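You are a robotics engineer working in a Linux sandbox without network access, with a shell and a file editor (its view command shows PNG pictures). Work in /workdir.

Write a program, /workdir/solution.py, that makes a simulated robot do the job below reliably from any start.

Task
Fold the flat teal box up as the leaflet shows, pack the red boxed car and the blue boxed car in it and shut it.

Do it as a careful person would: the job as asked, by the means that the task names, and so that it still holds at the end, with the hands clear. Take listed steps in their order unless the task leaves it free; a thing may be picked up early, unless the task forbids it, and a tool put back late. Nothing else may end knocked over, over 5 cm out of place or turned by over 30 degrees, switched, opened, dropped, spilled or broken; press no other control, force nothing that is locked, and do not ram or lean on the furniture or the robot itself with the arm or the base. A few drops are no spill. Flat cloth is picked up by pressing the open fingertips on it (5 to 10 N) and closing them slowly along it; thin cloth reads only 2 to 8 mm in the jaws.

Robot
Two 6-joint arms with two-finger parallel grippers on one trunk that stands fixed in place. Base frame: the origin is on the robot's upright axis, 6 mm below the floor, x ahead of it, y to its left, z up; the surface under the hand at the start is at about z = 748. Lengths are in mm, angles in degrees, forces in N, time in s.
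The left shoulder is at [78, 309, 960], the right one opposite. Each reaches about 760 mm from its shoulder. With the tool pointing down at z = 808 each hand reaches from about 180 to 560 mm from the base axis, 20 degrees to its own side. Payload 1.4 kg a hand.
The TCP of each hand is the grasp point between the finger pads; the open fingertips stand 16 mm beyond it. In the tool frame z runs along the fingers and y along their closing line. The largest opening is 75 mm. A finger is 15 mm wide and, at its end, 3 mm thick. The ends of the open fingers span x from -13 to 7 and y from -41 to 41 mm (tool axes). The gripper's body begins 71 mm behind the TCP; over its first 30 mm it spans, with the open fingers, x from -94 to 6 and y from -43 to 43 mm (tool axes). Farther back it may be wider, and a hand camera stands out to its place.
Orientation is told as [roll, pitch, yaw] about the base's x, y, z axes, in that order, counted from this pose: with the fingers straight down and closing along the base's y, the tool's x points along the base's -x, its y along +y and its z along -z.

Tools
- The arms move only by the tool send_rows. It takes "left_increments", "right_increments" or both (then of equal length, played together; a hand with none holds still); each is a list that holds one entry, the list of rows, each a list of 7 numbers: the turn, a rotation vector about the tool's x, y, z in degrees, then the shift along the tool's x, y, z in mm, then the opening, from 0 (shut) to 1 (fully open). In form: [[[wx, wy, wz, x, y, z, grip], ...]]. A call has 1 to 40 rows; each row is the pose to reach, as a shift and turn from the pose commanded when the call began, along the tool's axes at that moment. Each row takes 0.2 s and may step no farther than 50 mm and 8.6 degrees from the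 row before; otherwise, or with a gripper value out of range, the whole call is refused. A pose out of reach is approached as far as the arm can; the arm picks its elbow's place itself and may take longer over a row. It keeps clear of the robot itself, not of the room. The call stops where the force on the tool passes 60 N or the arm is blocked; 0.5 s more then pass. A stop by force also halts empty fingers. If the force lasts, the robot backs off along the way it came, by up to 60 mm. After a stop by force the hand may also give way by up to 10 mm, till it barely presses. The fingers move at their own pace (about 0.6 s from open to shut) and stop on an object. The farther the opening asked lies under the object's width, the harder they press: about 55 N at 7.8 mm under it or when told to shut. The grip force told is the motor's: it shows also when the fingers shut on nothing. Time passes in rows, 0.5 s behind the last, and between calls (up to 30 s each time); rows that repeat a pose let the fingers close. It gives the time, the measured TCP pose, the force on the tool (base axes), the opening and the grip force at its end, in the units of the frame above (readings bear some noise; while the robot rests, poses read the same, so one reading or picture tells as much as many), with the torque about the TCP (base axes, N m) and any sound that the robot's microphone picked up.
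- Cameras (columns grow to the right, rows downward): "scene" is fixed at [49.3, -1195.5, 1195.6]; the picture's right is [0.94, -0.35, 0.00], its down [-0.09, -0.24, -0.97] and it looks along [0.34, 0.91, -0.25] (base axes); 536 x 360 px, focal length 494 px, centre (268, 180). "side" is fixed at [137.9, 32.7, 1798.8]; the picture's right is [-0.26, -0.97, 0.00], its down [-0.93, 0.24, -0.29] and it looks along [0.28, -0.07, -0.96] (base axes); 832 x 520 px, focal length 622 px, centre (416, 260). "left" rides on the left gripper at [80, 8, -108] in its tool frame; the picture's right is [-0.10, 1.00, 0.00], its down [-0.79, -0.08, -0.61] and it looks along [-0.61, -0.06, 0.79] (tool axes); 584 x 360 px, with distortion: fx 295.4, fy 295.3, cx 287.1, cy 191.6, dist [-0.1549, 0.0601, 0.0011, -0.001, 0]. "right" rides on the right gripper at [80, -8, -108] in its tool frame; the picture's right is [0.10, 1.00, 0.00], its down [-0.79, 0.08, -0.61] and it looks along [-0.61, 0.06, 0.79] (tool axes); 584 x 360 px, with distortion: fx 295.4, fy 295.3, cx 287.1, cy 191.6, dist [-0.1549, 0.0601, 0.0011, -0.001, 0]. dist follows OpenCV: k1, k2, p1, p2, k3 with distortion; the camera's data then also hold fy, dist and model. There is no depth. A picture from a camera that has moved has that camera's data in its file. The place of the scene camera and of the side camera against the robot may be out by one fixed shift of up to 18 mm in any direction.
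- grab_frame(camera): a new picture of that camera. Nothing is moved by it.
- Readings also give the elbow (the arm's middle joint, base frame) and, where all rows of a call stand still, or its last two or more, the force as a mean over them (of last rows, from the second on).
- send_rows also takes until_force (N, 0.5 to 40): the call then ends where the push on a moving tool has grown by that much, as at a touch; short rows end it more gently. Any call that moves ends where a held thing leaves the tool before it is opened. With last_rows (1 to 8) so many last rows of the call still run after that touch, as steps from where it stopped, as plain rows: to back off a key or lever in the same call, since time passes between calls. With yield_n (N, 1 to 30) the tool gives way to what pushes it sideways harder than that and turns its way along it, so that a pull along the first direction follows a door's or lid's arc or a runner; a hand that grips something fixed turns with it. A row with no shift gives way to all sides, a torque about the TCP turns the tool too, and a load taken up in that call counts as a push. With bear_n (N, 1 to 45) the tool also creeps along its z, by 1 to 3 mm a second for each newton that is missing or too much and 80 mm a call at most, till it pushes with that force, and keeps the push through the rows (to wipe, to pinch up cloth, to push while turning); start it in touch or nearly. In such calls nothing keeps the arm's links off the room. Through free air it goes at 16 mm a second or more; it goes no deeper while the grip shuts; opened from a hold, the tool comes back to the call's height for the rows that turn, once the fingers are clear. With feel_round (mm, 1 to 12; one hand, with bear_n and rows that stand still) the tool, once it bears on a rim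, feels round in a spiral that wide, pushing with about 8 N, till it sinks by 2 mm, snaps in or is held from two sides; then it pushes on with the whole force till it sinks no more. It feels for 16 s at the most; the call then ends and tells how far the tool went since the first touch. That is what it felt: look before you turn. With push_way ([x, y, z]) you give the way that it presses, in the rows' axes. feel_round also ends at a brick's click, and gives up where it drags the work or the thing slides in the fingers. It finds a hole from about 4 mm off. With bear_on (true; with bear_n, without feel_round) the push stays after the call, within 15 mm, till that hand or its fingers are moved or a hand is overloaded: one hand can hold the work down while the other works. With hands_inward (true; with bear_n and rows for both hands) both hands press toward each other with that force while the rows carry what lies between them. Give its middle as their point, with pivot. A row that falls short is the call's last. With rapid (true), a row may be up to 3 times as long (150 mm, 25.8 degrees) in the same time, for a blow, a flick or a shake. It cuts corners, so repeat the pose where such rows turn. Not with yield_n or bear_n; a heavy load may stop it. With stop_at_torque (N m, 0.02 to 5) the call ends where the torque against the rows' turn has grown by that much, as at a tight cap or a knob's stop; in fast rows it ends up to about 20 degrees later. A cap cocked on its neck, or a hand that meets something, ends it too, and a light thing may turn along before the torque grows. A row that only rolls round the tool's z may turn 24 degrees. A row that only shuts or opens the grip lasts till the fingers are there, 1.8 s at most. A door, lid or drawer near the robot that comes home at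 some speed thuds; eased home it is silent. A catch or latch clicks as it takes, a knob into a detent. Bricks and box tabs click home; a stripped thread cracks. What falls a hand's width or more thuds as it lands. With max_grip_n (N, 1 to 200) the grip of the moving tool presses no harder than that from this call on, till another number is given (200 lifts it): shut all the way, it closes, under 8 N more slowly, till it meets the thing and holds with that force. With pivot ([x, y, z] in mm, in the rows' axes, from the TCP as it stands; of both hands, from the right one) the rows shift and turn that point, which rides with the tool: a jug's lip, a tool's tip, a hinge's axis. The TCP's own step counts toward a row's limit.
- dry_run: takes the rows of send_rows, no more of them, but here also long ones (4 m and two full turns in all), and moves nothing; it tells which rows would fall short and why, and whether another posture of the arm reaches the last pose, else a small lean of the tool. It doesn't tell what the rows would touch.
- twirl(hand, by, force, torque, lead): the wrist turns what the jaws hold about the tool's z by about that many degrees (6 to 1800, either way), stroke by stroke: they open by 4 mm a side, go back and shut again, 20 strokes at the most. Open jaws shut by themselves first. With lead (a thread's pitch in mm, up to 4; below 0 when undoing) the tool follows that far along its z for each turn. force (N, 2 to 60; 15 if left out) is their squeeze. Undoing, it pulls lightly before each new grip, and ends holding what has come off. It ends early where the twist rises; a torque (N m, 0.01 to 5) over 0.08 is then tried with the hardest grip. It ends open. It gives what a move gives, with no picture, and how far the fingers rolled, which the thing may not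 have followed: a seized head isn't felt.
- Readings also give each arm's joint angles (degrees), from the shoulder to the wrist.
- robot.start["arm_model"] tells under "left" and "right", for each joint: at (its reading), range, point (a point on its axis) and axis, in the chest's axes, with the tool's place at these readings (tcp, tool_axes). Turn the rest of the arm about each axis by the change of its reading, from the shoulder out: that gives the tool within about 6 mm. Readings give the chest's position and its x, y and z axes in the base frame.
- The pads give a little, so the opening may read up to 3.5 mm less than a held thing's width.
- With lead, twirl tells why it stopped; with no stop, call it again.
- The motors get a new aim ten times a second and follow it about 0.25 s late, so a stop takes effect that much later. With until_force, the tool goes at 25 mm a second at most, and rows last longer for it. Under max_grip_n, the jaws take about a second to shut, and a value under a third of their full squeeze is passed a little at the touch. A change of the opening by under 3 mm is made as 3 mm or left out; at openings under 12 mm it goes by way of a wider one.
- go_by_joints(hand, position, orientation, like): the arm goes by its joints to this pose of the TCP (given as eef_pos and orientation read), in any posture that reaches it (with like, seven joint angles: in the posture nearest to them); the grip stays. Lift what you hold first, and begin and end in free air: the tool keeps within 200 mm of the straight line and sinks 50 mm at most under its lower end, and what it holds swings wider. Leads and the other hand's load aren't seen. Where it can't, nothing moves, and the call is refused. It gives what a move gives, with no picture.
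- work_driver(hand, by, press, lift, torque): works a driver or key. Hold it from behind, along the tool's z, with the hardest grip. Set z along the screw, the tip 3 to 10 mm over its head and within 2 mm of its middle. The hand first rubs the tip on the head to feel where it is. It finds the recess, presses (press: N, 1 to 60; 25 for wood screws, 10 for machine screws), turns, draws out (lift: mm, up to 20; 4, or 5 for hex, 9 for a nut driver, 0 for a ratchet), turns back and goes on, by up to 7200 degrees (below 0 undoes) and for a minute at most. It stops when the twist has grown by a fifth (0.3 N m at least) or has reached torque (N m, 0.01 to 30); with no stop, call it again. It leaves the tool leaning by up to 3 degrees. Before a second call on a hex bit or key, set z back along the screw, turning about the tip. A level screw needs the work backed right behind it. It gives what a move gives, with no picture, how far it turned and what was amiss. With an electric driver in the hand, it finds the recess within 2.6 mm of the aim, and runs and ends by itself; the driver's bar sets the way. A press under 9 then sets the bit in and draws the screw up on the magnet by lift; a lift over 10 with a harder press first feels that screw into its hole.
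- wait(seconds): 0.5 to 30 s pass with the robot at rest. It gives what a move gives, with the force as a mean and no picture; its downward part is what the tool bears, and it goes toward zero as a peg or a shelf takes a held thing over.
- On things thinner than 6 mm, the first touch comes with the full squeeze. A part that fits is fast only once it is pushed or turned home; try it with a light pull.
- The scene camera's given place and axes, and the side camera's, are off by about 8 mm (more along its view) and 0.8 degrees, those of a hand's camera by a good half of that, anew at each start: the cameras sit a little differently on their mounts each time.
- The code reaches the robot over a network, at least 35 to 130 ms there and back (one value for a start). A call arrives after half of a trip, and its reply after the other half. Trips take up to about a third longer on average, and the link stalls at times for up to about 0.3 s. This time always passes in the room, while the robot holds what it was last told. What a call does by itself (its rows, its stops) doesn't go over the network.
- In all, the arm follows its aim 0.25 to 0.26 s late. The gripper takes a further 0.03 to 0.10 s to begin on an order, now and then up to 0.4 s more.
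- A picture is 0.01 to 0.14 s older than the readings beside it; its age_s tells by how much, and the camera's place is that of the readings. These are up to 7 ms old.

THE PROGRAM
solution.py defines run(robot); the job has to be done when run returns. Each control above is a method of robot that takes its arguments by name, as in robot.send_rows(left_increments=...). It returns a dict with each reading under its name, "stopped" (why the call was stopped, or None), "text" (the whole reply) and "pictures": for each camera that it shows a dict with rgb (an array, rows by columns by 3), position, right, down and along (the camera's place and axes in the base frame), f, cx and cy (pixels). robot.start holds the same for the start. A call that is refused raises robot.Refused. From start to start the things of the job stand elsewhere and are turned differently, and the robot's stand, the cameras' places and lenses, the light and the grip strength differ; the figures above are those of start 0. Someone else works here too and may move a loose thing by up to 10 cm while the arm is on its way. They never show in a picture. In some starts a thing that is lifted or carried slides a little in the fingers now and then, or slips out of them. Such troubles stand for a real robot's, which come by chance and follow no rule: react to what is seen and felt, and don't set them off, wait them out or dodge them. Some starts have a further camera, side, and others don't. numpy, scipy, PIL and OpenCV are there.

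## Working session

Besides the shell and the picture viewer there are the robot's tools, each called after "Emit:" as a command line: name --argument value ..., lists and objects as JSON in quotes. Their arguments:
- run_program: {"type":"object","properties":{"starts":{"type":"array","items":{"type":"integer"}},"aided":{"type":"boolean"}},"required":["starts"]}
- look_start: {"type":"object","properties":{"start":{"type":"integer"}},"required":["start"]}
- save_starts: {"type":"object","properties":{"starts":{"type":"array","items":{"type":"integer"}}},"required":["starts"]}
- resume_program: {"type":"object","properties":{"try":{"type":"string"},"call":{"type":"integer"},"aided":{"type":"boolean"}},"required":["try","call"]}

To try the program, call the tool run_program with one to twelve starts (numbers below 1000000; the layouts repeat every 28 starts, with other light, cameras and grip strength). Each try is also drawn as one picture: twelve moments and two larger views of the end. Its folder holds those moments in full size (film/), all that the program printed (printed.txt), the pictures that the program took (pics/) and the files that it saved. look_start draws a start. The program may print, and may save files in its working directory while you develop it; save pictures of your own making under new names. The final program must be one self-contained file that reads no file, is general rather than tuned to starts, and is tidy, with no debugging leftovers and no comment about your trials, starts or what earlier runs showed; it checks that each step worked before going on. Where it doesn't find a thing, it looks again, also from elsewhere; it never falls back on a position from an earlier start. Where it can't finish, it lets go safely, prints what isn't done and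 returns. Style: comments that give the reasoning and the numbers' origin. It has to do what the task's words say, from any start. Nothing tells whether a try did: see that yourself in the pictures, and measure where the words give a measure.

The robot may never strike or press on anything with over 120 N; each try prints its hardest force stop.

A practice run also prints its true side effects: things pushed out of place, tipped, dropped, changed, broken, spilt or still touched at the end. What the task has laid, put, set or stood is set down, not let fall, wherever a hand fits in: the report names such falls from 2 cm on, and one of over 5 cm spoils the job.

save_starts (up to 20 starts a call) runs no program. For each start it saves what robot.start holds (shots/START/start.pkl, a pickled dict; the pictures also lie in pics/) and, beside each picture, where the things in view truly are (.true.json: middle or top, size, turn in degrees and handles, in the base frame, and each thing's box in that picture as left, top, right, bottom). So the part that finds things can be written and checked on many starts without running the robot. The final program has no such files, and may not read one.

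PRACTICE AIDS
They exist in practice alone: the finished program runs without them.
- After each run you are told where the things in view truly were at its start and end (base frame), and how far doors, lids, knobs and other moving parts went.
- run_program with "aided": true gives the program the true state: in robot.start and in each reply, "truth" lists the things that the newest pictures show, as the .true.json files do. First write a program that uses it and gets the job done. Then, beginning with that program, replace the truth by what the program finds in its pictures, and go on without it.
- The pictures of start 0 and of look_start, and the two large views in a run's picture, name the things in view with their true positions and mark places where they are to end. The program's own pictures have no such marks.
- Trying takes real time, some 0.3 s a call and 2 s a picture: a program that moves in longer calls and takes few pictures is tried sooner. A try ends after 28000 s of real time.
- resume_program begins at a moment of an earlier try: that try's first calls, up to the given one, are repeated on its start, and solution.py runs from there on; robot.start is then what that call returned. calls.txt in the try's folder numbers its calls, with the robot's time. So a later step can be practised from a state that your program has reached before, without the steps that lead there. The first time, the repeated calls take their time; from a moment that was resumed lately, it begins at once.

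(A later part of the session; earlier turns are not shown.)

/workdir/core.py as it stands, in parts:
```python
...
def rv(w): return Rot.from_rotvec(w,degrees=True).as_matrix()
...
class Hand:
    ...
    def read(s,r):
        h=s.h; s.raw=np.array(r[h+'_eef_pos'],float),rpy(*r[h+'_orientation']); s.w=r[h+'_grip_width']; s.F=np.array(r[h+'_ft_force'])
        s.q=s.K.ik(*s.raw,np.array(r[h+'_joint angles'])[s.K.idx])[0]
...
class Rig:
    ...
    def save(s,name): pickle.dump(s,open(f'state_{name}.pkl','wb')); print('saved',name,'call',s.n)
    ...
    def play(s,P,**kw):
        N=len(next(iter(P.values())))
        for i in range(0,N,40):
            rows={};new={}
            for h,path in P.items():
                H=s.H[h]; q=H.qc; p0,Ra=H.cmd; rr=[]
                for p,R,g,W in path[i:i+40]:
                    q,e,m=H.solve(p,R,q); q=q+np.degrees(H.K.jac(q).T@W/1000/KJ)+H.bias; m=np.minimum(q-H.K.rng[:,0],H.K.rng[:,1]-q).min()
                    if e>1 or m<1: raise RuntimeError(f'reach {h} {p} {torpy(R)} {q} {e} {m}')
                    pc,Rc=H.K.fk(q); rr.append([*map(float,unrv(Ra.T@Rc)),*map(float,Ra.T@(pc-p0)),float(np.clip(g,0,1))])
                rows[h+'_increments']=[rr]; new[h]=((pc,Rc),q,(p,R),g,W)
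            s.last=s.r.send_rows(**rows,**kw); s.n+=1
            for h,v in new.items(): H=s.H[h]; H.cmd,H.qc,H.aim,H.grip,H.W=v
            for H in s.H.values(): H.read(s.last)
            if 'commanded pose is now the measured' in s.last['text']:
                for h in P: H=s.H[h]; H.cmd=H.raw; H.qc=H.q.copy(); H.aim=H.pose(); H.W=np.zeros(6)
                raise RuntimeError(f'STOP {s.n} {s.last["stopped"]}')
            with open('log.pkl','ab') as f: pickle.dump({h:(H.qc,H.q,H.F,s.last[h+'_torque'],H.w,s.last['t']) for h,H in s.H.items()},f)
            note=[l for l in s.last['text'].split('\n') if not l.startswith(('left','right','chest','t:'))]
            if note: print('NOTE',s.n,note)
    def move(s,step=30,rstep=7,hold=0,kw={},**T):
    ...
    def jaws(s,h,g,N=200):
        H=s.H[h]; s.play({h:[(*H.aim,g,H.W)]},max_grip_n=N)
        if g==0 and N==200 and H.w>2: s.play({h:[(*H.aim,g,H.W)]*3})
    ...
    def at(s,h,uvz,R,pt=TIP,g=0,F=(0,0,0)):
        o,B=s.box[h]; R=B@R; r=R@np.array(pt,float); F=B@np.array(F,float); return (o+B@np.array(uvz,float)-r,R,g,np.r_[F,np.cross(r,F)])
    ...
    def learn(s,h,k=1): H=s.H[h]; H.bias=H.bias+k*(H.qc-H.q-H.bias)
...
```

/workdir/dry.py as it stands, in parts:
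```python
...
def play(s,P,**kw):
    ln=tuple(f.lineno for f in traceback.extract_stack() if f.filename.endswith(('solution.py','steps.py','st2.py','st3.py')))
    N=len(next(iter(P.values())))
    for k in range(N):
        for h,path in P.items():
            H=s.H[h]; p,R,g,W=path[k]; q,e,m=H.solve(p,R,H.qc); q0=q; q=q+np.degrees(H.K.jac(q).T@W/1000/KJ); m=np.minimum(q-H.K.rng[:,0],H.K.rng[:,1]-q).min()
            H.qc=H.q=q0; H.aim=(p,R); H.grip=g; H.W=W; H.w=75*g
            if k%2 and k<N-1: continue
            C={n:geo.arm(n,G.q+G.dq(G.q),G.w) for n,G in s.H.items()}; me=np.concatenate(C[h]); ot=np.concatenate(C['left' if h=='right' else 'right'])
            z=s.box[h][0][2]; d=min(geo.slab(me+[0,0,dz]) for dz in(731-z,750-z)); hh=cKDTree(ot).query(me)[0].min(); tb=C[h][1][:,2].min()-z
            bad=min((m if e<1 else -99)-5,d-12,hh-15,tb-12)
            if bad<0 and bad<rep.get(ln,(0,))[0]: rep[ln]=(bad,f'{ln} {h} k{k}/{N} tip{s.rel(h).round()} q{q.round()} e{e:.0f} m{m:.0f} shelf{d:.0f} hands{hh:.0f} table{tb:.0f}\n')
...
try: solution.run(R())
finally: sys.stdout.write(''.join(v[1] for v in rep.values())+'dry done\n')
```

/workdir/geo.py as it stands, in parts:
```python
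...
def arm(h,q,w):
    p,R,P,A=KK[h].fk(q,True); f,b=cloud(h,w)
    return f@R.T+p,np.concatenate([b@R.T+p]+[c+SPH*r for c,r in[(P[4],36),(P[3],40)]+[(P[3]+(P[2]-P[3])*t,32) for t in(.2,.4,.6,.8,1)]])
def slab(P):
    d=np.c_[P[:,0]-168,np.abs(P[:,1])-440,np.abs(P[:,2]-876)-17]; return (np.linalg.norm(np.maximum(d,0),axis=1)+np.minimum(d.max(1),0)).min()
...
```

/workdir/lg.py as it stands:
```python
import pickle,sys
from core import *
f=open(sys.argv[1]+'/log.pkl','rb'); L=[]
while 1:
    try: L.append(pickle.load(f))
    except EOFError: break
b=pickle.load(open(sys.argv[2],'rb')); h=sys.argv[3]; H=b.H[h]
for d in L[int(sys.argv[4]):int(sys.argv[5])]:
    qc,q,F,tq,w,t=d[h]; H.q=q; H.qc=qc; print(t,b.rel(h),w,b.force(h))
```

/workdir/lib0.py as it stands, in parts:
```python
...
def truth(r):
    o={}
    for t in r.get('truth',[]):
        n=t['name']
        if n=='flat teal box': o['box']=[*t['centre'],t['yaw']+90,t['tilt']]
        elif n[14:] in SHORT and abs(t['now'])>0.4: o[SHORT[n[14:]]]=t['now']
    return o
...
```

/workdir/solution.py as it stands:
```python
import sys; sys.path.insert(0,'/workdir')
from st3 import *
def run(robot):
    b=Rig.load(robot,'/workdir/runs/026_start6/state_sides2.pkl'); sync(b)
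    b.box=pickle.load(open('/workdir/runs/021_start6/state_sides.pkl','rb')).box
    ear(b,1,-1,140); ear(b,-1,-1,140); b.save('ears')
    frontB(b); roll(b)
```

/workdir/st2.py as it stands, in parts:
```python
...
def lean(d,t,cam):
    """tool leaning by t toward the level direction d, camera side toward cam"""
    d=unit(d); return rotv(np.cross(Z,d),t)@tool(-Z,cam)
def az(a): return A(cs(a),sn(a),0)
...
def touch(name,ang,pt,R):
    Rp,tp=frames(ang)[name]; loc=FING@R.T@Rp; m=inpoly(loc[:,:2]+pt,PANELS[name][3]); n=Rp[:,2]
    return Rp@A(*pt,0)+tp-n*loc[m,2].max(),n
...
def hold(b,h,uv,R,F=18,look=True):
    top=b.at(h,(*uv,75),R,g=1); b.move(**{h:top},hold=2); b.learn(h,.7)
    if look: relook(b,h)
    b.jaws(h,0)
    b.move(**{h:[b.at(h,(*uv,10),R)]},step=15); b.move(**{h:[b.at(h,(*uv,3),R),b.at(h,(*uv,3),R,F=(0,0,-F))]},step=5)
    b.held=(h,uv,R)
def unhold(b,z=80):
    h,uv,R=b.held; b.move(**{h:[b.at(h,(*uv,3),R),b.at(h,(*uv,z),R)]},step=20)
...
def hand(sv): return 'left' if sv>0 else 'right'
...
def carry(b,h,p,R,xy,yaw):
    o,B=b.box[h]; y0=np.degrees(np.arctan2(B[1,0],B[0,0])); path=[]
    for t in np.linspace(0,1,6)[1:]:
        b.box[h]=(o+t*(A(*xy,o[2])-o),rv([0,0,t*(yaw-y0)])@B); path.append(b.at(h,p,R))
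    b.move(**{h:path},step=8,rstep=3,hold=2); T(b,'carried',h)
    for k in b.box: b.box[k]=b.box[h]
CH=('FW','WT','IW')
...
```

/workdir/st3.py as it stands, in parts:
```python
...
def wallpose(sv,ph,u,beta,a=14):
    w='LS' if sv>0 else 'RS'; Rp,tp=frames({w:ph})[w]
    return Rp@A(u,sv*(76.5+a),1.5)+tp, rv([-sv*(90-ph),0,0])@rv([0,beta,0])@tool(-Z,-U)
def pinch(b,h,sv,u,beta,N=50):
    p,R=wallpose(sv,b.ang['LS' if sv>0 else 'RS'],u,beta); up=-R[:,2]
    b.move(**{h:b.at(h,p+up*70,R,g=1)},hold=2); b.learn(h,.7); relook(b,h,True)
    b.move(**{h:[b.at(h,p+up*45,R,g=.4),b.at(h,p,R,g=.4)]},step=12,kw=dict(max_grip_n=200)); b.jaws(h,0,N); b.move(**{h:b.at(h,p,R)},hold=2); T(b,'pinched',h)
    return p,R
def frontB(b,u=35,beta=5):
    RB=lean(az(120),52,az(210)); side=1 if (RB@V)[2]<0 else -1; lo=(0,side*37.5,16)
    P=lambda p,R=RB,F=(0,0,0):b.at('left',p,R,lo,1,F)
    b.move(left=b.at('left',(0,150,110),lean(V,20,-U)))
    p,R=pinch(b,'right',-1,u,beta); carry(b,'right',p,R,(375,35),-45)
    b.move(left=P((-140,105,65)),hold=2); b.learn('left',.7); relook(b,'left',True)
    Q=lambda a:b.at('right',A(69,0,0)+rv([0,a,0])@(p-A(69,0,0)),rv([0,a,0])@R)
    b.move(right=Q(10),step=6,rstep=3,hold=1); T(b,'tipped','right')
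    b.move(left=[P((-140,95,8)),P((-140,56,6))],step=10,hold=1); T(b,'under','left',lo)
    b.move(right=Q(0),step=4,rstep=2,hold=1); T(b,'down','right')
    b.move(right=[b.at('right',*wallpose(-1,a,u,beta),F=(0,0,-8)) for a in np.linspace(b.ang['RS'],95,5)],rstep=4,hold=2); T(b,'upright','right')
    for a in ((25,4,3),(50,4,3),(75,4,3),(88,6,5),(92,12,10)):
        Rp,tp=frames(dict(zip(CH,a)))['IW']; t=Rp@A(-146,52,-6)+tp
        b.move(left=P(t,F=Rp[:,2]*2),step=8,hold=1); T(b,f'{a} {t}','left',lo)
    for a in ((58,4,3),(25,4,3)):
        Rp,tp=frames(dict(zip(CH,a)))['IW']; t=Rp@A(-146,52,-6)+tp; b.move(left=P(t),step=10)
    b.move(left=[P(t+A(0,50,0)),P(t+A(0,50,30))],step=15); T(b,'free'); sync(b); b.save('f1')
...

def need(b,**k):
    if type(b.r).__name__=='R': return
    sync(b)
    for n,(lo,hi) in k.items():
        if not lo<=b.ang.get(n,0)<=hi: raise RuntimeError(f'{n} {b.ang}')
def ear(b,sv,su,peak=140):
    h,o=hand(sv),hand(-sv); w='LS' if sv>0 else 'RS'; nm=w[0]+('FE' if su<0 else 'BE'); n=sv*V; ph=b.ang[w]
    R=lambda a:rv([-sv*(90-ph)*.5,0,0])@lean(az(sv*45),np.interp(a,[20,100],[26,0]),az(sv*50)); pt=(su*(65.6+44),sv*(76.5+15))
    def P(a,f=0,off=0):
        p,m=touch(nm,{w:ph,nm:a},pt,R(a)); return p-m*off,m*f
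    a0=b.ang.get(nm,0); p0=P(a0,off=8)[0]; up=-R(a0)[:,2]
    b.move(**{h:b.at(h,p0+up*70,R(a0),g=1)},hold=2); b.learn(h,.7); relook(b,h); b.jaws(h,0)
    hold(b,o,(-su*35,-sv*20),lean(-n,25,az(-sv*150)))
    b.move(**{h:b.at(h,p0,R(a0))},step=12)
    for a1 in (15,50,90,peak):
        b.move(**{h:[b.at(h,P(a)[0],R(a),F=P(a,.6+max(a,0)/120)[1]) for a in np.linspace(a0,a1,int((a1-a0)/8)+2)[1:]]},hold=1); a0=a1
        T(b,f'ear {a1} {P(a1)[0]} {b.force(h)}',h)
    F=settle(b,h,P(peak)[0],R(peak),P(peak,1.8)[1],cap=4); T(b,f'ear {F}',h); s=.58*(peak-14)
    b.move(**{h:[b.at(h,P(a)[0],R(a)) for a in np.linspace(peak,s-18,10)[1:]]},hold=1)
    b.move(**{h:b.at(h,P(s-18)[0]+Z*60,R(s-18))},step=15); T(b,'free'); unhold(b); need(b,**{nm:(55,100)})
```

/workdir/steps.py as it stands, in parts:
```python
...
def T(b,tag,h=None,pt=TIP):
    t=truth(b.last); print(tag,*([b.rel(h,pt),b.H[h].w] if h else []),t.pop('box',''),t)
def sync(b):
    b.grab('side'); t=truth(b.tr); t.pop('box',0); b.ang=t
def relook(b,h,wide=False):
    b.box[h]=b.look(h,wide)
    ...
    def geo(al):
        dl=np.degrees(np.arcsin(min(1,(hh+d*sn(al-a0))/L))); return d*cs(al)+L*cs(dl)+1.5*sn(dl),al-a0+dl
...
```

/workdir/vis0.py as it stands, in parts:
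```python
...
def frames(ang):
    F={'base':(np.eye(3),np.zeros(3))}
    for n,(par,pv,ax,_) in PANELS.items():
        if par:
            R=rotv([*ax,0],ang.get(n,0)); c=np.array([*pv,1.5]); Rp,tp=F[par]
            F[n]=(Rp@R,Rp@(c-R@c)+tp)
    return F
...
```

View /workdir/v/a.png

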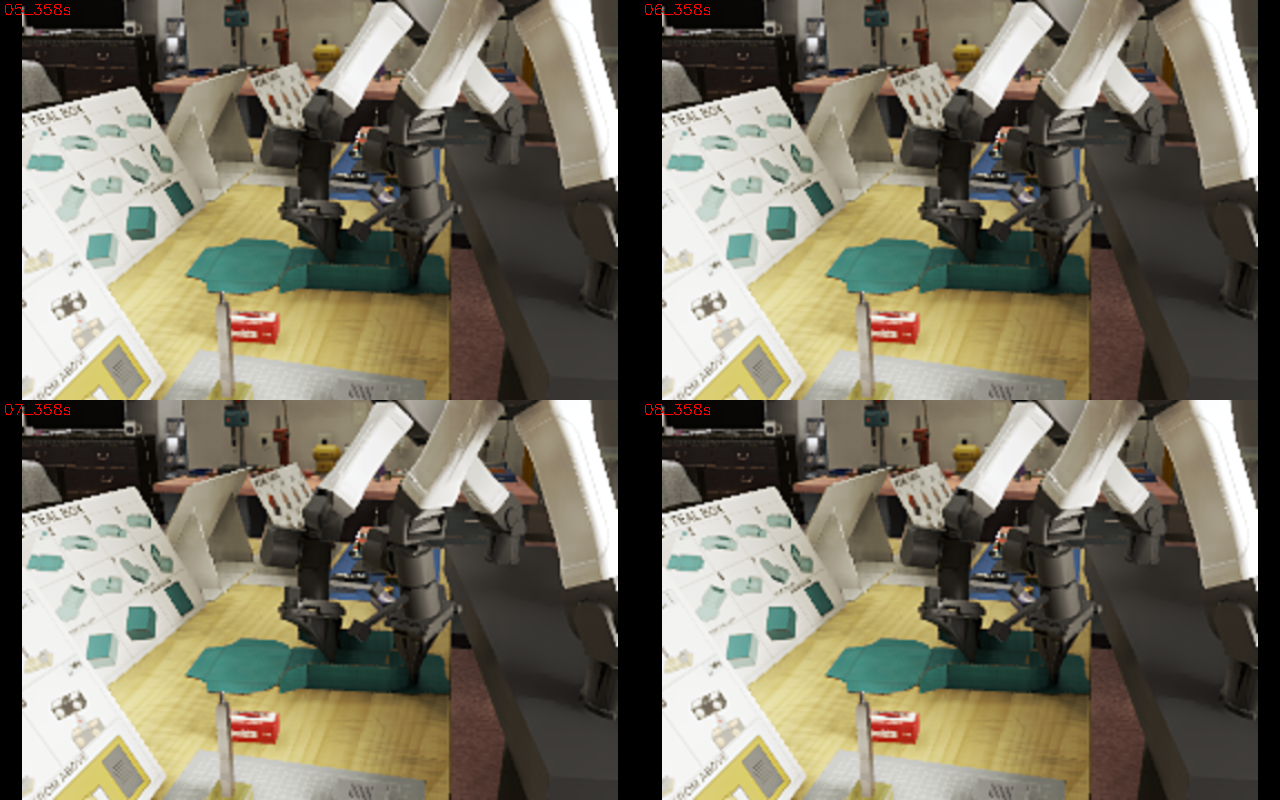

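```bash
cd /workdir && sed -i 's/print(t,b.rel(h),w,b.force(h))/print(t,b.rel(h),w,b.force(h),F,q,qc-q)/' lg.py; python3 lg.py runs/028_start6 runs/026_start6/state_sides2.pkl right 2 8;  python3 lg.py runs/028_start6 runs/026_start6/state_sides2.pkl left 5 16
```

```text
347.1 [ 28.8 -29.6  86.5] 74.9 [-0.2  0.1 -0.9] [-2.9 -1.  -0.2] [29.3 40.9 87.4 40.8 67.2  1. ] [ 0.   0.1  0.2  0.3  0.2 -0.2]
348.0 [ 27.9 -30.3  85. ] 0.0 [-0.1  0.2 -1.3] [-9.5 -5.   0.3] [29.2 41.4 86.8 41.7 67.1  0.9] [ 0.2 -0.1  0.8 -0.3  0.4  0. ]
349.6 [ 25.4 -24.9  20.9] 0.0 [-0.1  0.5 -1.4] [ 0.  -0.4  1.5] [30.4 48.7 89.6 31.2 68.6  2.2] [-0.1  0.1  0.5 -0.4  0.   0.1]
352.2 [ 25.5 -28.   12. ] 0.0 [ -0.6   0.6 -19. ] [-3.  -0.8 18.1] [30.4 49.6 90.  30.1 69.5  2.3] [-0.1  5.4  2.8 -0.2  6.1 -1.7]
354.0 [ 25.7 -28.2  12.1] 0.0 [ -0.6   0.6 -19. ] [-1.7 -1.2 18.7] [30.3 49.6 90.  30.1 69.4  2.3] [ 0.   5.4  2.9 -0.3  6.2 -1.6]
356.2 [ 25.9 -28.4  12.1] 0.0 [ -0.6   0.6 -19.1] [-2.  -0.7 18.4] [30.3 49.6 90.  30.1 69.4  2.3] [ 0.1  5.4  2.8 -0.3  6.2 -1.6]
352.2 [-67.2 136.5  76.4] 0.0 [-0.1  0.1  2.2] [-0.1 -0.6 -0.8] [  26.6   22.6  113.1   58.9   65.8 -112.9] [ 0.1 -0.3  0.1  0.1 -0.1  0.2]
354.0 [-91.5 118.2  17.7] 0.0 [-0.4 -0.3  0.6] [-4.   2.   2.6] [  31.3   27.7  122.1   42.5   64.5 -107.2] [ 0.3  0.5 -0.4  0.  -0.3  0.3]
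356.2 [-113.2   68.2   15.2] 0.0 [-0.2 -0.2  1.4] [-0.9  1.6 -0.4] [ 40.9  28.2 121.9  37.   63.1 -96.6] [ 0.3  0.3 -0.5  0.  -0.2  0.1]
358.0 [-107.    52.1   16.6] 0.0 [ 0.5 -1.6 -1.3] [-3.5  4.5  2.9] [ 48.2  30.4 116.4  38.9  73.2 -88.3] [ 0.5  0.9 -1.1 -2.5 -0.3 -0.1]
360.0 [-104.1   55.2   19.1] 0.0 [ 4.2 -2.4 -4.5] [-5.   5.7  6.2] [ 54.1  36.5 106.8  49.3  85.  -82. ] [-0.3  0.9 -1.2 -8.3  1.7 -1.2]
361.8 [-74.4  48.7  18.9] 0.0 [ 5.5  0.8 -5.3] [-1.1 -4.1  2.5] [ 52.1  39.9 100.7  51.2  87.2 -84.6] [-2.6  1.1 -0.6 -5.8  3.4 -2.5]
362.6 [-74.4  48.8  18.8] 0.0 [ 7.8  0.  -5.6] [-5.8 -0.3  3.9] [ 52.1  39.9 100.7  51.1  87.2 -84.6] [-2.9  0.9 -1.2 -8.9  4.7 -3. ]
363.3 [-74.3  48.8  18.8] 0.0 [ 8.3 -0.7 -5.7] [-5.3 -0.1  3.8] [ 52.1  39.9 100.7  51.1  87.2 -84.6] [ -2.8   0.8  -1.4 -10.2   4.6  -3.2]
364.1 [-74.2  48.8  18.8] 0.0 [ 8.2 -1.2 -5.7] [-5.   0.7  4.7] [ 52.1  39.9 100.7  51.1  87.2 -84.6] [ -2.7   0.7  -1.5 -10.6   4.3  -3.3]
366.9 [-135.7   52.1   13.7] 0.0 [ 3.1 -1.2 -1. ] [ 1.6 -1.9 -0.5] [ 52.1  31.6 115.6  42.7  73.4 -84.3] [-2.4  0.3 -0.9 -4.5  0.9 -2.9]
368.5 [-130.2   49.5   72. ] 0.0 [ 2.8 -1.1  0.2] [-0.1  0.2 -2.5] [ 51.6  24.6 110.2  54.9  73.5 -85. ] [-2.  -0.6  0.1 -4.4  0.9 -2.4]
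```

```bash
cd /workdir && python3 - <<'E'
s=open('core.py').read()
s=s.replace("if not l.startswith(('left','right','chest','t:'))]","if l.split(':')[0] not in s.last and not l.startswith('stops so far')]")
s=s.replace("            s.last=s.r.send_rows(**rows,**kw); s.n+=1\n","""            if getattr(s,'chk',0): print('DRY',s.r.dry_run(**rows)['text'][:600]); s.n+=1
            s.last=s.r.send_rows(**rows,**kw); s.n+=1
            if getattr(s,'chk',0): print([k for k in s.last if k not in s.r.start],s.last['stopped'])
""")
open('core.py','w').write(s)
s=open('st3.py').read()
s=s.replace("    for a1 in (15,50,90,peak):\n","    for a1 in (15,50,90,peak):\n        b.chk=a1 in(50,90)\n        if a1==peak: raise SystemExit(b.last['text'])\n")
open('st3x.py','w').write(s)
E
sed -i 's/from st3 /from st3x /' solution.py
```

```text
(no output)
```

Emit:
resume_program --try "026_start6" --call 186 --aided true

```text
start 6: the program crashed; ended at 360 s after 15 calls; force stops 0; side effects: car box is still touched; car box left front ear is still touched; picture: runs/029_start6/film.png
truly, at the start (base frame, mm): flat teal box middle [438.0, -33.0, 737.0], turned -83.0 degrees; boxed car middle [379.0, 178.0, 750.0], turned -63.0 degrees; flat teal box inside top [440.0, -33.0, 738.0], turned -83.0 degrees; boxed car middle [303.0, -311.0, 751.0], turned -69.0 degrees; carburetor middle [279.0, -494.0, 747.0], turned -96.0 degrees; block battery middle [338.0, 425.0, 745.0], turned -96.0 degrees; knurled top nut middle [337.0, 501.0, 746.0], turned 174.0 degrees; battery cover middle [329.0, 346.0, 747.0], turned -96.0 degrees; crank pulley middle [293.0, -415.0, 744.0], turned -96.0 degrees; square mast middle [473.0, 370.0, 815.0], turned -96.0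 degrees; white lamp pod middle [344.0, 591.0, 747.0], turned -96.0 degrees; finned valve cover middle [388.0, -506.0, 745.0], turned -96.0 degrees; intake manifold middle [402.0, -427.0, 746.0], turned -96.0 degrees; start tree base middle [487.0, 539.0, 754.0], turned -96.0 degrees; model engine leaflet middle [551.0, -656.0, 868.0], turned -96.0 degrees
truly, at the end (base frame, mm): flat teal box middle [359.0, -1.0, 737.0], turned -90.0 degrees; boxed car middle [487.0, 216.0, 750.0], turned 0.0 degrees; flat teal box inside top [361.0, -1.0, 738.0], turned -90.0 degrees; boxed car middle [303.0, -311.0, 751.0], turned -69.0 degrees; flat teal box left front ear middle [274.0, 56.0, 757.0], turned to 43.3 degrees (shut 90.0, open 0.0); flat teal box right side middle [359.0, -77.0, 758.0], turned to 91.5 degrees (shut 90.0, open 0.0); flat teal box back wall middle [450.0, -1.0, 737.0], turned to 0.0 degrees (shut 90.0, open 0.0); flat teal box front wall middle [269.0, -1.0, 737.0], turned to -0.0 degrees (shut 90.0, open 0.0); flat teal box wall top middle [244.0, -1.0, 737.0], turned to 0.2 degrees (shut 90.0, open 0.0); flat teal box inner wall middle [219.0, 0.0, 737.0], turned to -0.0 degrees (shut 90.0, open 0.0); flat teal box right back ear middle [444.0, -92.0, 758.0], turned to -37.2 degrees (shut 90.0, open 0.0); flat teal box left side middle [360.0, 74.0, 758.0], turned to 93.0 degrees (shut 90.0, open 0.0); flat teal box left back ear middle [444.0, 90.0, 759.0], turned to -40.6 degrees (shut 90.0, open 0.0); flat teal box right front ear middle [272.0, -93.0, 759.0], turned to -37.2 degrees (shut 90.0, open 0.0); flat teal box lid middle [536.0, -2.0, 737.0], turned to -0.0 degrees (shut 90.0, open 0.0); flat teal box right lid wing middle [538.0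, -90.0, 737.0], turned to 0.0 degrees (shut 90.0, open 0.0)
truly, parts that move: flat teal box right side turns from 90 (shut) to 0 (open) degrees: 91.5 at the start, 91.5 to 91.5 on the way, 91.5 at the end; flat teal box left side turns from 90 (shut) to 0 (open) degrees: 93 at the start, 92.3 to 93.5 on the way, 93 at the end; flat teal box right back ear turns from 90 (shut) to 0 (open) degrees: -37.2 at the start, -37.2 to -37.2 on the way, -37.2 at the end; flat teal box right front ear turns from 90 (shut) to 0 (open) degrees: -37.2 at the start, -37.2 to -37.2 on the way, -37.2 at the end; flat teal box left back ear turns from 90 (shut) to 0 (open) degrees: -40.6 at the start, -40.6 to -40.6 on the way, -40.6 at the end; flat teal box left front ear turns from 90 (shut) to 0 (open) degrees: -40.6 at the start, -40.6 to 43.3 on the way, 43.3 at the end; flat teal box back wall turns from 90 (shut) to 0 (open) degrees: 0 at the start, 0 to 0 on the way, 0 at the end; flat teal box front wall turns from 90 (shut) to 0 (open) degrees: 0 at the start, 0 to 0 on the way, -0 at the end
look left 103 107 d [-2.4  0.8  2.6] [-0.5  0.6  0.6]
look right 163 230 d [0.6 5.5 0.3] [-0.6 -0.3 -0.6]
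ear 15 [-110.8   74.4   16.4] [-0.1 -0.5 -0.1] [-108.4   72.7   17.1] 0.0 [359.0, -1.0, 737.0, 0.0, 0] {'LFE': 14.3, 'RS': 91.5, 'RBE': -37.2, 'LS': 92.3, 'LBE': -40.6, 'RFE': -37.2}
DRY every row is in reach
["left joints allow a turn about the tool's z of"] None
ear 50 [-101.8   48.7   15.1] [ 0.7 -1.6 -3. ] [-102.8   55.8   18.8] 0.0 [359.0, -1.0, 737.0, 0.0, 0] {'LFE': 35.0, 'RS': 91.5, 'RBE': -37.2, 'LS': 93.5, 'LBE': -40.6, 'RFE': -37.2}
DRY every row is in reach
["left joints allow a turn about the tool's z of"] None
ear 90 [-76.7  31.8  14.2] [ 3.9 -1.7 -5.9] [-95.   53.9  21.6] 0.0 [359.0, -1.0, 737.0, 0.0, 0] {'LFE': 43.3, 'RS': 91.5, 'RBE': -37.2, 'LS': 93.0, 'LBE': -40.6, 'RFE': -37.2}
t: 360.2
left_eef_pos: [271.7, 57.9, 775.9]
left_orientation: [-11.1, -3.3, -135.4]
left_ft_force: [-4.7, 5.7, 2.7]
left_torque: [-0.01, 0.19, -0.06]
left_grip_width: 0.0
left_finger_force: 45.1
left_joint angles: [54.1, 36.0, 0.0, 106.9, 47.6, 85.2, -82.1]
left_elbow: [162.9, 158.0, 1174.0]
right_eef_pos: [394.0, -34.8, 750.1]
right_orientation: [21.0, -9.4, 28.1]
right_ft_force: [0.8, -1.1, 19.0]
right_torque: [0.27, -0.17, 0.02]
right_grip_width: 0.0
right_finger_force: 43.2
right_joint angles: [30.3, 49.5, 0.0, 90.3, 30.0, 69.4, 2.4]
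right_elbow: [250.1, -188.9, 1132.1]
left joints allow a turn about the tool's z of: [30.0, -20.0]
chest position: [-0.3, 0.1, 960.0]
chest axes: [[1.0, 0.0, 0.0003], [0.0, 1.0, 0.0], [-0.0003, 0.0, 1.0]]
```

```bash
cd /workdir && cat > /tmp/a.py <<'E'
import sys; sys.path.insert(0,'/workdir')
from geo import *
def load(r):
    f=open(f'/workdir/runs/{r}/log.pkl','rb'); L=[]
    while 1:
        try: L.append(pickle.load(f))
        except EOFError: return L
def segs(h,q):
    p,R,P,A=KK[h].fk(q,True)
    return {'fore':(P[2],P[3]),'w1':(P[3],P[4]),'w2':(P[4],P[5]),'cyl':(P[5],p+R@[-44.5,0,-71]),'fing':(p+R@[0,0,-71],p),'cam':(p+R@[80,0,-108],)*2}
def sd(a,b): return np.linalg.norm(np.linspace(*a,30)[:,None]-np.linspace(*b,30)[None],axis=2).min()
print(KK['left'].rng.T); p,R,P,A=KK['left'].fk(KK['left'].at,True); print((P-p)@R)
for r in ('028_start6','029_start6','025_start6','024_start6','021_start6'):
  out=[]
  for d in load(r):
    S={h:segs(h,d[h][1]) for h in d}; D=sorted((round(sd(a,b)),m,n) for m,a in S['left'].items() for n,b in S['right'].items())
    C={h:np.concatenate(arm(h,d[h][1],d[h][4])) for h in d}
    out.append((round(cKDTree(C['left']).query(C['right'])[0].min()),d['left'][5],round(slab(C['left'])),D[:4]))
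  print(r)
  for o in (out[6:] if r<'030' and r>'027' else sorted(out)[:2]): print(o)
E
python3 /tmp/a.py
```

```text
[[-148.  -88.    2.  -88.    2. -118.]
 [ 173.  118.  175.   88.  178.  118.]]
[[ 222.4 -139.7   90.6]
 [ 204.4 -129.7   50. ]
 [ 180.2 -112.1 -212.3]
 [ -43.4    1.2 -240.3]
 [ -79.3   17.8 -166.3]
 [ -43.9   -0.  -131. ]]
028_start6
(124, 354.0, 48, [(198, 'fing', 'fing'), (211, 'w1', 'cyl'), (211, 'w2', 'cyl'), (213, 'w1', 'w2')])
(104, 356.2, 25, [(179, 'fing', 'fing'), (185, 'w1', 'cyl'), (185, 'w1', 'w2'), (185, 'w2', 'cyl')])
(86, 358.0, 19, [(165, 'fing', 'fing'), (169, 'w1', 'fore'), (169, 'w1', 'w1'), (169, 'w2', 'fore')])
(77, 360.0, 16, [(139, 'w1', 'cam'), (139, 'w2', 'cam'), (149, 'w1', 'fore'), (151, 'fore', 'fore')])
(53, 361.8, 41, [(128, 'w1', 'cam'), (128, 'w2', 'cam'), (129, 'w1', 'fore'), (131, 'fore', 'fore')])
(53, 362.6, 41, [(128, 'w1', 'cam'), (128, 'w2', 'cam'), (129, 'w1', 'fore'), (132, 'fore', 'fore')])
(53, 363.3, 41, [(128, 'w1', 'cam'), (128, 'w2', 'cam'), (129, 'w1', 'fore'), (131, 'fore', 'fore')])
(53, 364.1, 41, [(128, 'w1', 'cam'), (128, 'w2', 'cam'), (129, 'w1', 'fore'), (131, 'fore', 'fore')])
(96, 366.9, -3, [(162, 'w1', 'cam'), (162, 'w2', 'cam'), (174, 'w1', 'fore'), (176, 'w1', 'fing')])
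(87, 368.5, 18, [(153, 'w1', 'fore'), (153, 'w2', 'fore'), (165, 'w1', 'w1'), (165, 'w2', 'w1')])
(82, 371.5, 18, [(151, 'w1', 'cam'), (151, 'w2', 'cam'), (163, 'w1', 'fing'), (163, 'w2', 'fing')])
029_start6
(125, 354.1, 47, [(199, 'fing', 'fing'), (212, 'w1', 'cyl'), (212, 'w2', 'cyl'), (214, 'w1', 'w2')])
(102, 356.3, 25, [(177, 'fing', 'fing'), (184, 'w1', 'cyl'), (184, 'w1', 'w2'), (184, 'w2', 'cyl')])
(85, 358.2, 19, [(163, 'fing', 'fing'), (167, 'w1', 'fore'), (167, 'w2', 'fore'), (168, 'w1', 'cyl')])
(71, 360.2, 19, [(140, 'w1', 'cam'), (140, 'w2', 'cam'), (148, 'w1', 'fore'), (151, 'fore', 'fore')])
025_start6
(8, 390.6, 147, [(48, 'cam', 'cam'), (104, 'fing', 'cam'), (117, 'fing', 'fing'), (125, 'cam', 'fing')])
(8, 391.4, 151, [(48, 'cam', 'cam'), (104, 'fing', 'cam'), (117, 'fing', 'fing'), (122, 'cam', 'fing')])
024_start6
(20, 405.7, 128, [(99, 'fing', 'fing'), (104, 'fing', 'cyl'), (128, 'cyl', 'cyl'), (133, 'fing', 'w2')])
(22, 404.9, 123, [(99, 'fing', 'fing'), (105, 'fing', 'cyl'), (130, 'cyl', 'cyl'), (136, 'fing', 'w2')])
021_start6
(29, 291.8, 127, [(119, 'fing', 'fing'), (124, 'cam', 'cyl'), (129, 'fing', 'cyl'), (154, 'cyl', 'cyl')])
(29, 293.7, 127, [(124, 'fing', 'fing'), (126, 'cam', 'cyl'), (132, 'fing', 'cyl'), (157, 'cam', 'w2')])
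```

```bash
cd /workdir && tail -2 runs/029_start6/calls.txt; cat > solution.py <<'E'
import sys; sys.path.insert(0,'/workdir')
from st3 import *
def run(robot):
    r=robot.start; R=rpy(*r['left_orientation'])
    for nm,d in (('+x',(1,0,0)),('-y',(0,-1,0)),('-x',(-1,0,0))):
        print(nm,robot.dry_run(left_increments=[[[0,0,0,*map(float,R.T@A(*d)*5*k),0] for k in range(1,31)]])['text'][:330])
    for s in (1,-1): print(s,robot.dry_run(left_increments=[[[0,0,s*5*k,0,0,0,0] for k in range(1,12)]])['text'][:330])
    print(r['left_eef_pos'],r['left_orientation'],r['left_joint angles'])
    for k in range(3):
        r=robot.send_rows(left_increments=[[[0,0,0,*map(float,R.T@Z*20),0]]*4]); print(r['left_eef_pos'],r['left_orientation'],r['left_joint angles'],r['left_ft_force'],truth(r).get('LFE'))
E
```

```text
200 358.3 s dry_run
201 360.2 s send_rows
```

Emit:
resume_program --try "029_start6" --call 201 --aided true

```text
start 6: the program ran to its end; ended at 365 s after 8 calls; force stops 0; side effects: car box is still touched; picture: runs/030_start6/film.png
truly, at the start (base frame, mm): flat teal box middle [438.0, -33.0, 737.0], turned -83.0 degrees; boxed car middle [379.0, 178.0, 750.0], turned -63.0 degrees; flat teal box inside top [440.0, -33.0, 738.0], turned -83.0 degrees; boxed car middle [303.0, -311.0, 751.0], turned -69.0 degrees; carburetor middle [279.0, -494.0, 747.0], turned -96.0 degrees; block battery middle [338.0, 425.0, 745.0], turned -96.0 degrees; knurled top nut middle [337.0, 501.0, 746.0], turned 174.0 degrees; battery cover middle [329.0, 346.0, 747.0], turned -96.0 degrees; crank pulley middle [293.0, -415.0, 744.0], turned -96.0 degrees; square mast middle [473.0, 370.0, 815.0], turned -96.0 degrees; white lamp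 pod middle [344.0, 591.0, 747.0], turned -96.0 degrees; finned valve cover middle [388.0, -506.0, 745.0], turned -96.0 degrees; intake manifold middle [402.0, -427.0, 746.0], turned -96.0 degrees; start tree base middle [487.0, 539.0, 754.0], turned -96.0 degrees; model engine leaflet middle [551.0, -656.0, 868.0], turned -96.0 degrees
truly, at the end (base frame, mm): flat teal box middle [359.0, -1.0, 737.0], turned -90.0 degrees; boxed car middle [487.0, 216.0, 750.0], turned 0.0 degrees; flat teal box inside top [361.0, -1.0, 738.0], turned -90.0 degrees; boxed car middle [303.0, -311.0, 751.0], turned -69.0 degrees; flat teal box right side middle [359.0, -77.0, 758.0], turned to 91.5 degrees (shut 90.0, open 0.0); flat teal box back wall middle [450.0, -1.0, 737.0], turned to 0.0 degrees (shut 90.0, open 0.0); flat teal box left front ear middle [268.0, 68.0, 758.0], turned to 14.4 degrees (shut 90.0, open 0.0); flat teal box right back ear middle [444.0, -92.0, 758.0], turned to -37.2 degrees (shut 90.0, open 0.0); flat teal box front wall middle [269.0, -1.0, 737.0], turned to -0.0 degrees (shut 90.0, open 0.0); flat teal box wall top middle [244.0, -1.0, 737.0], turned to 0.2 degrees (shut 90.0, open 0.0); flat teal box left side middle [360.0, 75.0, 758.0], turned to 92.4 degrees (shut 90.0, open 0.0); flat teal box inner wall middle [219.0, 0.0, 737.0], turned to -0.0 degrees (shut 90.0, open 0.0); flat teal box left back ear middle [444.0, 90.0, 759.0], turned to -40.6 degrees (shut 90.0, open 0.0); flat teal box right front ear middle [272.0, -93.0, 759.0], turned to -37.2 degrees (shut 90.0, open 0.0); flat teal box lid middle [536.0, -2.0, 737.0], turned to -0.0 degrees (shut 90.0, open 0.0); flat teal box right lid wing middle [538.0, -90.0, 737.0], turned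 to 0.0 degrees (shut 90.0, open 0.0)
truly, parts that move: flat teal box right side turns from 90 (shut) to 0 (open) degrees: 91.5 at the start, 91.5 to 91.5 on the way, 91.5 at the end; flat teal box left side turns from 90 (shut) to 0 (open) degrees: 93 at the start, 92.3 to 93.5 on the way, 92.4 at the end; flat teal box right back ear turns from 90 (shut) to 0 (open) degrees: -37.2 at the start, -37.2 to -37.2 on the way, -37.2 at the end; flat teal box right front ear turns from 90 (shut) to 0 (open) degrees: -37.2 at the start, -37.2 to -37.2 on the way, -37.2 at the end; flat teal box left back ear turns from 90 (shut) to 0 (open) degrees: -40.6 at the start, -40.6 to -40.6 on the way, -40.6 at the end; flat teal box left front ear turns from 90 (shut) to 0 (open) degrees: -40.6 at the start, -40.6 to 51.7 on the way, 14.4 at the end; flat teal box back wall turns from 90 (shut) to 0 (open) degrees: 0 at the start, 0 to 0 on the way, 0 at the end; flat teal box front wall turns from 90 (shut) to 0 (open) degrees: 0 at the start, 0 to 0 on the way, -0 at the end
+x left hand would fall short: row 6, 7, 8, 9, 10, 11, 12, 13, 14, 15, 16, 17, 18, 19, 20, 21, 22, 23, 24, 25, 26, 27, 28, 29, 30 (row 6: the arm would meet the other arm; short by 7.0 mm and 0.0 degrees; no clear posture reaches the last pose from here; it does with the tool turned by [-11.0, -10.0, 1.0] degrees about the base axe
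-y left hand would fall short: row 19, 20, 21, 22, 23, 24, 25, 26, 27, 28, 29, 30 (row 19: the arm would meet the other arm; short by 4.0 mm and 0.0 degrees; no clear posture reaches the last pose from here; it does with the tool turned by [-11.0, -10.0, 1.0] degrees about the base axes)
-x left hand would fall short: row 10, 11, 12, 13, 14, 15, 16, 17, 18, 19, 20, 21, 22, 23, 24, 25, 26, 27, 28, 29, 30 (row 10: the arm would meet the robot's body; short by 4.0 mm and 0.0 degrees; no clear posture reaches the last pose from here)
1 left hand would fall short: row 8, 9, 10, 11 (row 8: joint 6 at its end (1 is at the shoulder); short by 1.0 mm and 6.0 degrees; no clear posture reaches the last pose from here)
-1 left hand would fall short: row 6, 7, 8, 9, 10, 11 (row 6: the arm would meet the other arm; short by 0.0 mm and 4.0 degrees; no clear posture reaches the last pose from here; it does with the tool turned by [12.0, -9.0, -1.0] degrees about the base axes)
[271.8, 58.1, 776.2] [-11.1, -3.3, -135.4] [54.1, 36.0, 0.0, 106.9, 47.6, 85.2, -82.1]
[277.3, 53.3, 784.6] [-9.3, -3.2, -135.7] [53.9, 34.6, 0.0, 106.6, 47.6, 85.5, -82.4] [-1.3, 0.9, -0.9] 51.7
[287.2, 41.8, 808.7] [-5.5, -3.4, -136.3] [53.9, 31.1, 0.0, 105.2, 48.7, 85.9, -82.7] [0.0, 0.7, -0.4] 14.4
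[289.3, 39.4, 828.2] [-4.3, -3.5, -136.5] [53.9, 28.5, 0.0, 104.0, 51.2, 85.9, -82.8] [0.2, -0.8, -1.2] 14.4
```

```bash
cd /workdir && cat > /tmp/b.py <<'E'
exec(open('/tmp/a.py').read().split("print(KK")[0])
d=load('029_start6')[-1]; p,R=KK['left'].fk(d['left'][0])
for nm,(pp,RR) in {'0':(p,R),'+x':(p+[25,0,0],R),'-y':(p+[0,-91,0],R),'roll':(p,R@rv([0,0,-26])),'-x':(p+[-46,0,0],R)}.items():
    q=KK['left'].ik(pp,RR,d['left'][0])[0]; me=np.concatenate(arm('left',q,0))
    for k in (0,1):
        ot=np.concatenate(arm('right',d['right'][k],0)); D,I=cKDTree(ot).query(me); i=D.argmin(); pr,Rr=KK['right'].fk(d['right'][k])
        S={'left':segs('left',q),'right':segs('right',d['right'][k])}
        print(nm,'cmd' if k==0 else 'act',round(D.min()),((me[i]-pp)@RR).round(),((ot[I[i]]-pr)@Rr).round(),'slab',round(slab(me)),sorted((round(sd(a,b)),m,n) for m,a in S['left'].items() for n,b in S['right'].items())[:3])
E
python3 /tmp/b.py
```

```text
0 cmd 56 [ -49.   67. -189.] [  -1.   57. -266.] slab 37 [(121, 'w1', 'fore'), (121, 'w2', 'fore'), (131, 'w1', 'w1')]
0 act 44 [  6.  45. -62.] [  6.  45. -62.] slab 37 [(121, 'fing', 'fing'), (130, 'cyl', 'cam'), (130, 'w1', 'cam')]
+x cmd 38 [ -45.   75. -169.] [ -33.   56. -229.] slab 62 [(103, 'w1', 'fore'), (103, 'w2', 'fore'), (108, 'w1', 'w1')]
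+x act 28 [-14.  45. -62.] [  6.  45. -62.] slab 62 [(102, 'fing', 'fing'), (121, 'cyl', 'cam'), (121, 'w1', 'fore')]
-y cmd 9 [ -49.   30. -266.] [  69.   74. -337.] slab 37 [(72, 'w1', 'fore'), (73, 'fore', 'fore'), (74, 'cyl', 'cam')]
-y act 6 [-44.  45. -74.] [ 103.    4. -115.] slab 37 [(61, 'fing', 'cam'), (63, 'cyl', 'cam'), (86, 'fore', 'fore')]
roll cmd 38 [ -77.   59. -189.] [  -1.   57. -266.] slab 61 [(103, 'w1', 'fore'), (103, 'w2', 'fore'), (111, 'w1', 'w1')]
roll act 39 [-34.  45. -62.] [  6.  45. -62.] slab 61 [(113, 'cyl', 'cam'), (120, 'w1', 'cam'), (120, 'w2', 'cam')]
-x cmd 90 [ -53.   66. -189.] [  33.   55. -285.] slab -2 [(156, 'w1', 'fore'), (156, 'w2', 'fore'), (167, 'cyl', 'cam')]
-x act 84 [  6.  45. -62.] [  6.  45. -62.] slab -2 [(147, 'w1', 'cam'), (147, 'w2', 'cam'), (156, 'cyl', 'cam')]
```

```bash
cd /workdir && rm st3x.py && python3 - <<'E'
s=open('geo.py').read()
s=s.replace("[(P[4],36),(P[3],40)]","[(P[4],36),(P[4]+A[4]*32*np.sign(A[4]@(P[4]-P[3])),33),(P[3],40)]")
open('geo.py','w').write(s)
s=open('dry.py').read()
s=s.replace("H.qc=H.q=q0;","H.qc=H.q=q0; H.qf=q;").replace("            bad=min(","""            if any(G.W.any() for G in s.H.values()):
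                C2=[np.concatenate(geo.arm(n,getattr(G,'qf',G.qc),G.w)) for n,G in s.H.items()]; hh=min(hh,cKDTree(C2[0]).query(C2[1])[0].min()+5)
            ally=np.concatenate(C[h]); low=ally[ally[:,2]<z+155]
            if len(low): ext[h]=max(ext.get(h,(0,)),(round(abs(low[:,1]).max()),ln))
            bad=min(""").replace("rep={}","rep={}; ext={}").replace("+'dry done\\n'","+f'dry done {ext}\\n'")
open('dry.py','w').write(s)
s=open('st3.py').read()
i=s.index("def frontB"); j=s.index("def need")
new='''def overbend(b,sv,peak=150):
    h,o=hand(sv),hand(-sv); n=sv*V; c=A(0,76.5*sv,1.5); r=34
    def fr(a): return n*cs(a)+Z*sn(a),Z*cs(a)-n*sn(a)
    def tip(a): e,m=fr(a); return c+r*e-3*m
    def R(a): return lean(n,np.interp(a,[30,120,170],[45,28,15]),-U)
    F=lambda a:fr(a)[1]*np.interp(a,[65,133,140,150,160],[0,4.5,9,15,18])
    b.move(**{h:b.at(h,tip(45)+Z*65,R(45),g=1),o:b.at(o,-n*100+Z*90,lean(-n,22,-U),g=1)},hold=2); b.learn(h,.7); relook(b,h); b.jaws(h,0)
    hold(b,o,(0,-25*sv),lean(-n,22,-U))
    b.move(**{h:[b.at(h,tip(a),R(a),F=F(a)) for a in range(45,peak+1,5)]},step=12,hold=2); T(b,'peak',h)
    b.move(**{h:[b.at(h,tip(a),R(a),F=F(a)*.5) for a in range(peak,59,-8)]+[b.at(h,tip(60)+Z*65,R(60))]},step=12,hold=1); T(b,'free'); unhold(b); sync(b)
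def roll(b,v0=25):
    h='left'; R=lambda l:rv([0,-l,0])@lean(V,15,-V); side=1 if R(0)[0,1]>0 else -1
    def P(t,l,w=0,F=(0,0,0),g=None): return b.at(h,t,R(l),(0,side*(w/2+1)*(w>0),16),w/75 if g is None else g,F)
    def C(a,l,r=32): return touch('IW',dict(zip(CH,a)),(-118.8-r,v0),R(l))
    def face(a,r=32):
        Rp,tp=frames(dict(zip(CH,a)))['IW']; return Rp@A(-118.8-r,v0,-1.2)+tp,Rp[:,2]
    b.move(left=P((-175,v0,65),44,g=1),hold=2); b.learn(h,.7); relook(b,h,True); b.jaws(h,0)
    p,Rw=b.wall; Q=lambda a,F=0:b.at('right',A(69,0,0)+rv([0,a,0])@(p-A(69,0,0)),rv([0,a,0])@Rw,F=-F*Z)
    b.move(right=Q(10),step=6,rstep=3,hold=1); T(b,'tipped','right')
    b.move(left=[P((-175,v0,12),44),P((-145,v0,10),44)],step=10,hold=1); T(b,'under',h)
    b.move(right=Q(0,8),step=4,rstep=2,hold=1); T(b,'down','right')
    for a,l in (((20,3,2),44),((45,3,2),40),((70,3,2),28),((90,8,6),20),((90,25,15),18),((90,45,20),10),((90,60,30),0)):
        t,n=face(a,28) if a[0]<60 else C(a,l); b.move(left=P(t,l,F=n*np.interp(sum(a),[0,100,130,180],[1,2,4,5])),step=6,hold=1); T(b,f'{a} {t}',h)
    t,n=face(a); b.move(left=P(t,-2,F=n*5)); b.move(left=[P(t,-2,w,n*5) for w in range(8,57,8)],hold=1); b.move(left=P(t,20,56,n*5),rstep=4,hold=1); T(b,'opened',h,(0,side*28,16))
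    for a,l in (((90,70,35),20),((90,78,46),14),((90,82,61),8),((90,82,76),3),((90,82,88),0)):
        t,n=face(a); w=(t[0]+70.5)/cs(l)-1; b.move(left=P(t,l,w,n*5+U*3),step=5,hold=2); T(b,f'{a} {t} {w:.0f}',h,(0,side*(b.L.w/2+1),16))
    b.move(left=P(A(-59.5,v0,13),0,10,g=0),step=4,hold=5,kw=dict(max_grip_n=30)); T(b,'shut',h,(0,side*(b.L.w/2+1),16)); b.save('f2')
    b.move(left=P(A(-55,v0,13),0,20),hold=3); T(b,'eased',h)
'''
s=s[:i]+new+s[j:]
s=s.replace("def ear(b,sv,su,peak=140):","def ear2(b,sv,su,peak=140):").replace("R=lambda a:rv([-sv*(90-ph)*.5,0,0])@lean(az(sv*45),np.interp(a,[20,100],[26,0]),az(sv*50))","R=lambda a:lean(az(np.interp(a,[0,90,140],[105,150,200])),np.interp(a,[30,90,140],[28,16,6]),az(65))")
s=s.replace("relook(b,h); b.jaws(h,0)\n    hold(b,o,(-su*35,-sv*20),lean(-n,25,az(-sv*150)))","relook(b,h,True); b.jaws(h,0)").replace("T(b,'free'); unhold(b); need","T(b,'free'); need")
open('st3.py','w').write(s)
s=open('steps.py').read()
s=s.replace("t.pop('box',''),t)","t.pop('box',''),' '.join(f'{k}{v:.0f}' for k,v in sorted(t.items()) if abs(v)>2))")
open('steps.py','w').write(s)
E
cat > solution.py <<'E'
import sys; sys.path.insert(0,'/workdir')
from st3 import *
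def run(robot):
    b=Rig.load(robot,'/workdir/runs/021_start6/state_sides.pkl'); sync(b); dry=type(robot).__name__=='R'
    overbend(b,1,150)
    if dry: b.ang.update(LS=86,LFE=-15)
    ear(b,-1,-1,145); need(b,RFE=(60,100))
    b.move(left=b.at('left',(-40,130,110),lean(V,20,az(120))))
    p,R=pinch(b,'right',-1,35,10); carry(b,'right',p,R,(350,20),-25)
    b.move(right=[b.at('right',*wallpose(-1,a,35,10),F=(0,0,-8)) for a in np.linspace(b.ang['RS'],95,5)],rstep=4,hold=2); T(b,'upright','right'); b.wall=wallpose(-1,95,35,10)
    ear2(b,1,-1,140); b.move(left=b.at('left',(-100,90,100),lean(V,20,-U)))
    carry(b,'right',*b.wall,(385,35),-52); b.save('ears')
    roll(b)
E
python3 dry.py
```

```text
(11, 49) left k12/14 tip[-111.  142.   76.] q[  12.    5.  139.   40.   62. -135.] e0 m-17 shelf45 hands159 table132
(11, 50) left k0/6 tip[-109.  137.   66.] q[  13.    6.  140.   36.   62. -134.] e0 m-16 shelf46 hands158 table121
(11, 52) left k4/6 tip[-98.  47.  19.] q[  43.   14.  151.   -2.   76. -103.] e0 m15 shelf1 hands87 table73
(11, 55) left k8/10 tip[-94.  44.  19.] q[  44.   14.  150.   -0.   79. -101.] e0 m17 shelf2 hands83 table74
(11, 56) left k2/5 tip[-94.  44.  55.] q[  44.    5.  148.   11.   79. -101.] e0 m17 shelf1 hands77 table110
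(11,) left k0/17 tip[-95.  47.  80.] q[ 44.   1. 143.  21.  79. -94.] e0 m24 shelf8 hands70 table138
(13, 26) left k8/11 tip[-175.   25.   65.] q[ -8.  19. 146.  10.  44.  21.] e0 m29 shelf1 hands141 table72
(13, 29) left k2/11 tip[-175.   25.   38.] q[ -8.  26. 147.   2.  44.  21.] e0 m28 shelf-3 hands209 table45
dry done {'left': (377, (13, 29)), 'right': (283, (7, 59))}
```

```bash
cd /workdir && ls shots/6/pics; python3 - <<'E'
import json,glob,numpy as np,cv2
d=json.load(open(glob.glob('shots/6/pics/*side.true.json')[0])); print(type(d), (d if isinstance(d,list) else d.get('things'))[0])
k=.8; im=np.full((700,1200,3),255,np.uint8); P=lambda x,y:(int(600-y*k),int(700-x*k))
for x in range(100,900,100): cv2.line(im,P(x,-800),P(x,800),(220,220,220)); cv2.putText(im,str(x),P(x,740),0,.4,(0,0,0))
for y in range(-700,800,100): cv2.line(im,P(0,y),P(900,y),(220,220,220)); cv2.putText(im,str(y),P(20,y),0,.4,(0,0,0))
S={}
for s in range(28):
    T={}
    for f in glob.glob(f'shots/{s}/pics/*.true.json'):
        d=json.load(open(f)); d=d if isinstance(d,list) else d['things']
        for t in d:
            if 'size' in t and 'centre' in t: T[t['name']+str(t['centre'])]=t
    for t in T.values():
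        n=t['name']
        if n.startswith('flat teal box ') or 'goal' in n: continue
        S.setdefault(n,[]).append(t['size']); c=t['centre']; a=np.radians(t.get('yaw',0)); R=np.array([[np.cos(a),-np.sin(a)],[np.sin(a),np.cos(a)]])
        q=[P(*(R@[i*t['size'][0]/2,j*t['size'][1]/2]+c[:2])) for i,j in((1,1),(1,-1),(-1,-1),(-1,1))]
        if n=='flat teal box': cv2.line(im,P(*(R@[0,-163]+c[:2])),P(*(R@[0,276]+c[:2])),(150,150,0)); continue
        col=(0,160,0) if 'car' in n and 'boxed' in n else (0,0,255) if t['size'][2]>60 else (255,150,150)
        cv2.polylines(im,[np.array(q)],True,col)
        if 'mast' in n: cv2.putText(im,str(s),q[0],0,.35,(0,0,0))
cv2.imwrite('v/a.png',im)
for n,v in S.items(): print(n,len(v),np.max(v,0))
E
```

```text
000_left.json
000_left.png
000_left.true.json
000_right.json
000_right.png
000_right.true.json
000_scene.json
000_scene.png
000_scene.true.json
000_side.json
000_side.png
000_side.true.json
<class 'dict'> {'name': 'flat teal box', 'centre': [438.0, -33.0, 737.0], 'size': [153.0, 138.0, 3.0], 'yaw': -83.0, 'tilt': 0, 'foot_top_z': [735.0, 738.0], 'box': [395, 198, 477, 271]}
flat teal box 28 [153. 138.   3.]
boxed car 56 [93. 39. 30.]
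square mast 16 [ 13.  13. 171.]
crank pulley 18 [32. 32. 15.]
carburetor 13 [32. 49. 24.]
start tree base 6 [139.  79.  38.]
knurled top nut 8 [27. 27. 20.]
block battery 9 [26. 48. 18.]
white lamp pod 8 [58. 29. 21.]
battery cover 14 [42. 66. 25.]
intake manifold 14 [37. 77. 22.]
finned valve cover 11 [26. 96. 16.]
start tree leaflet 3 [420. 193. 265.]
model engine leaflet 4 [420. 193. 265.]
```

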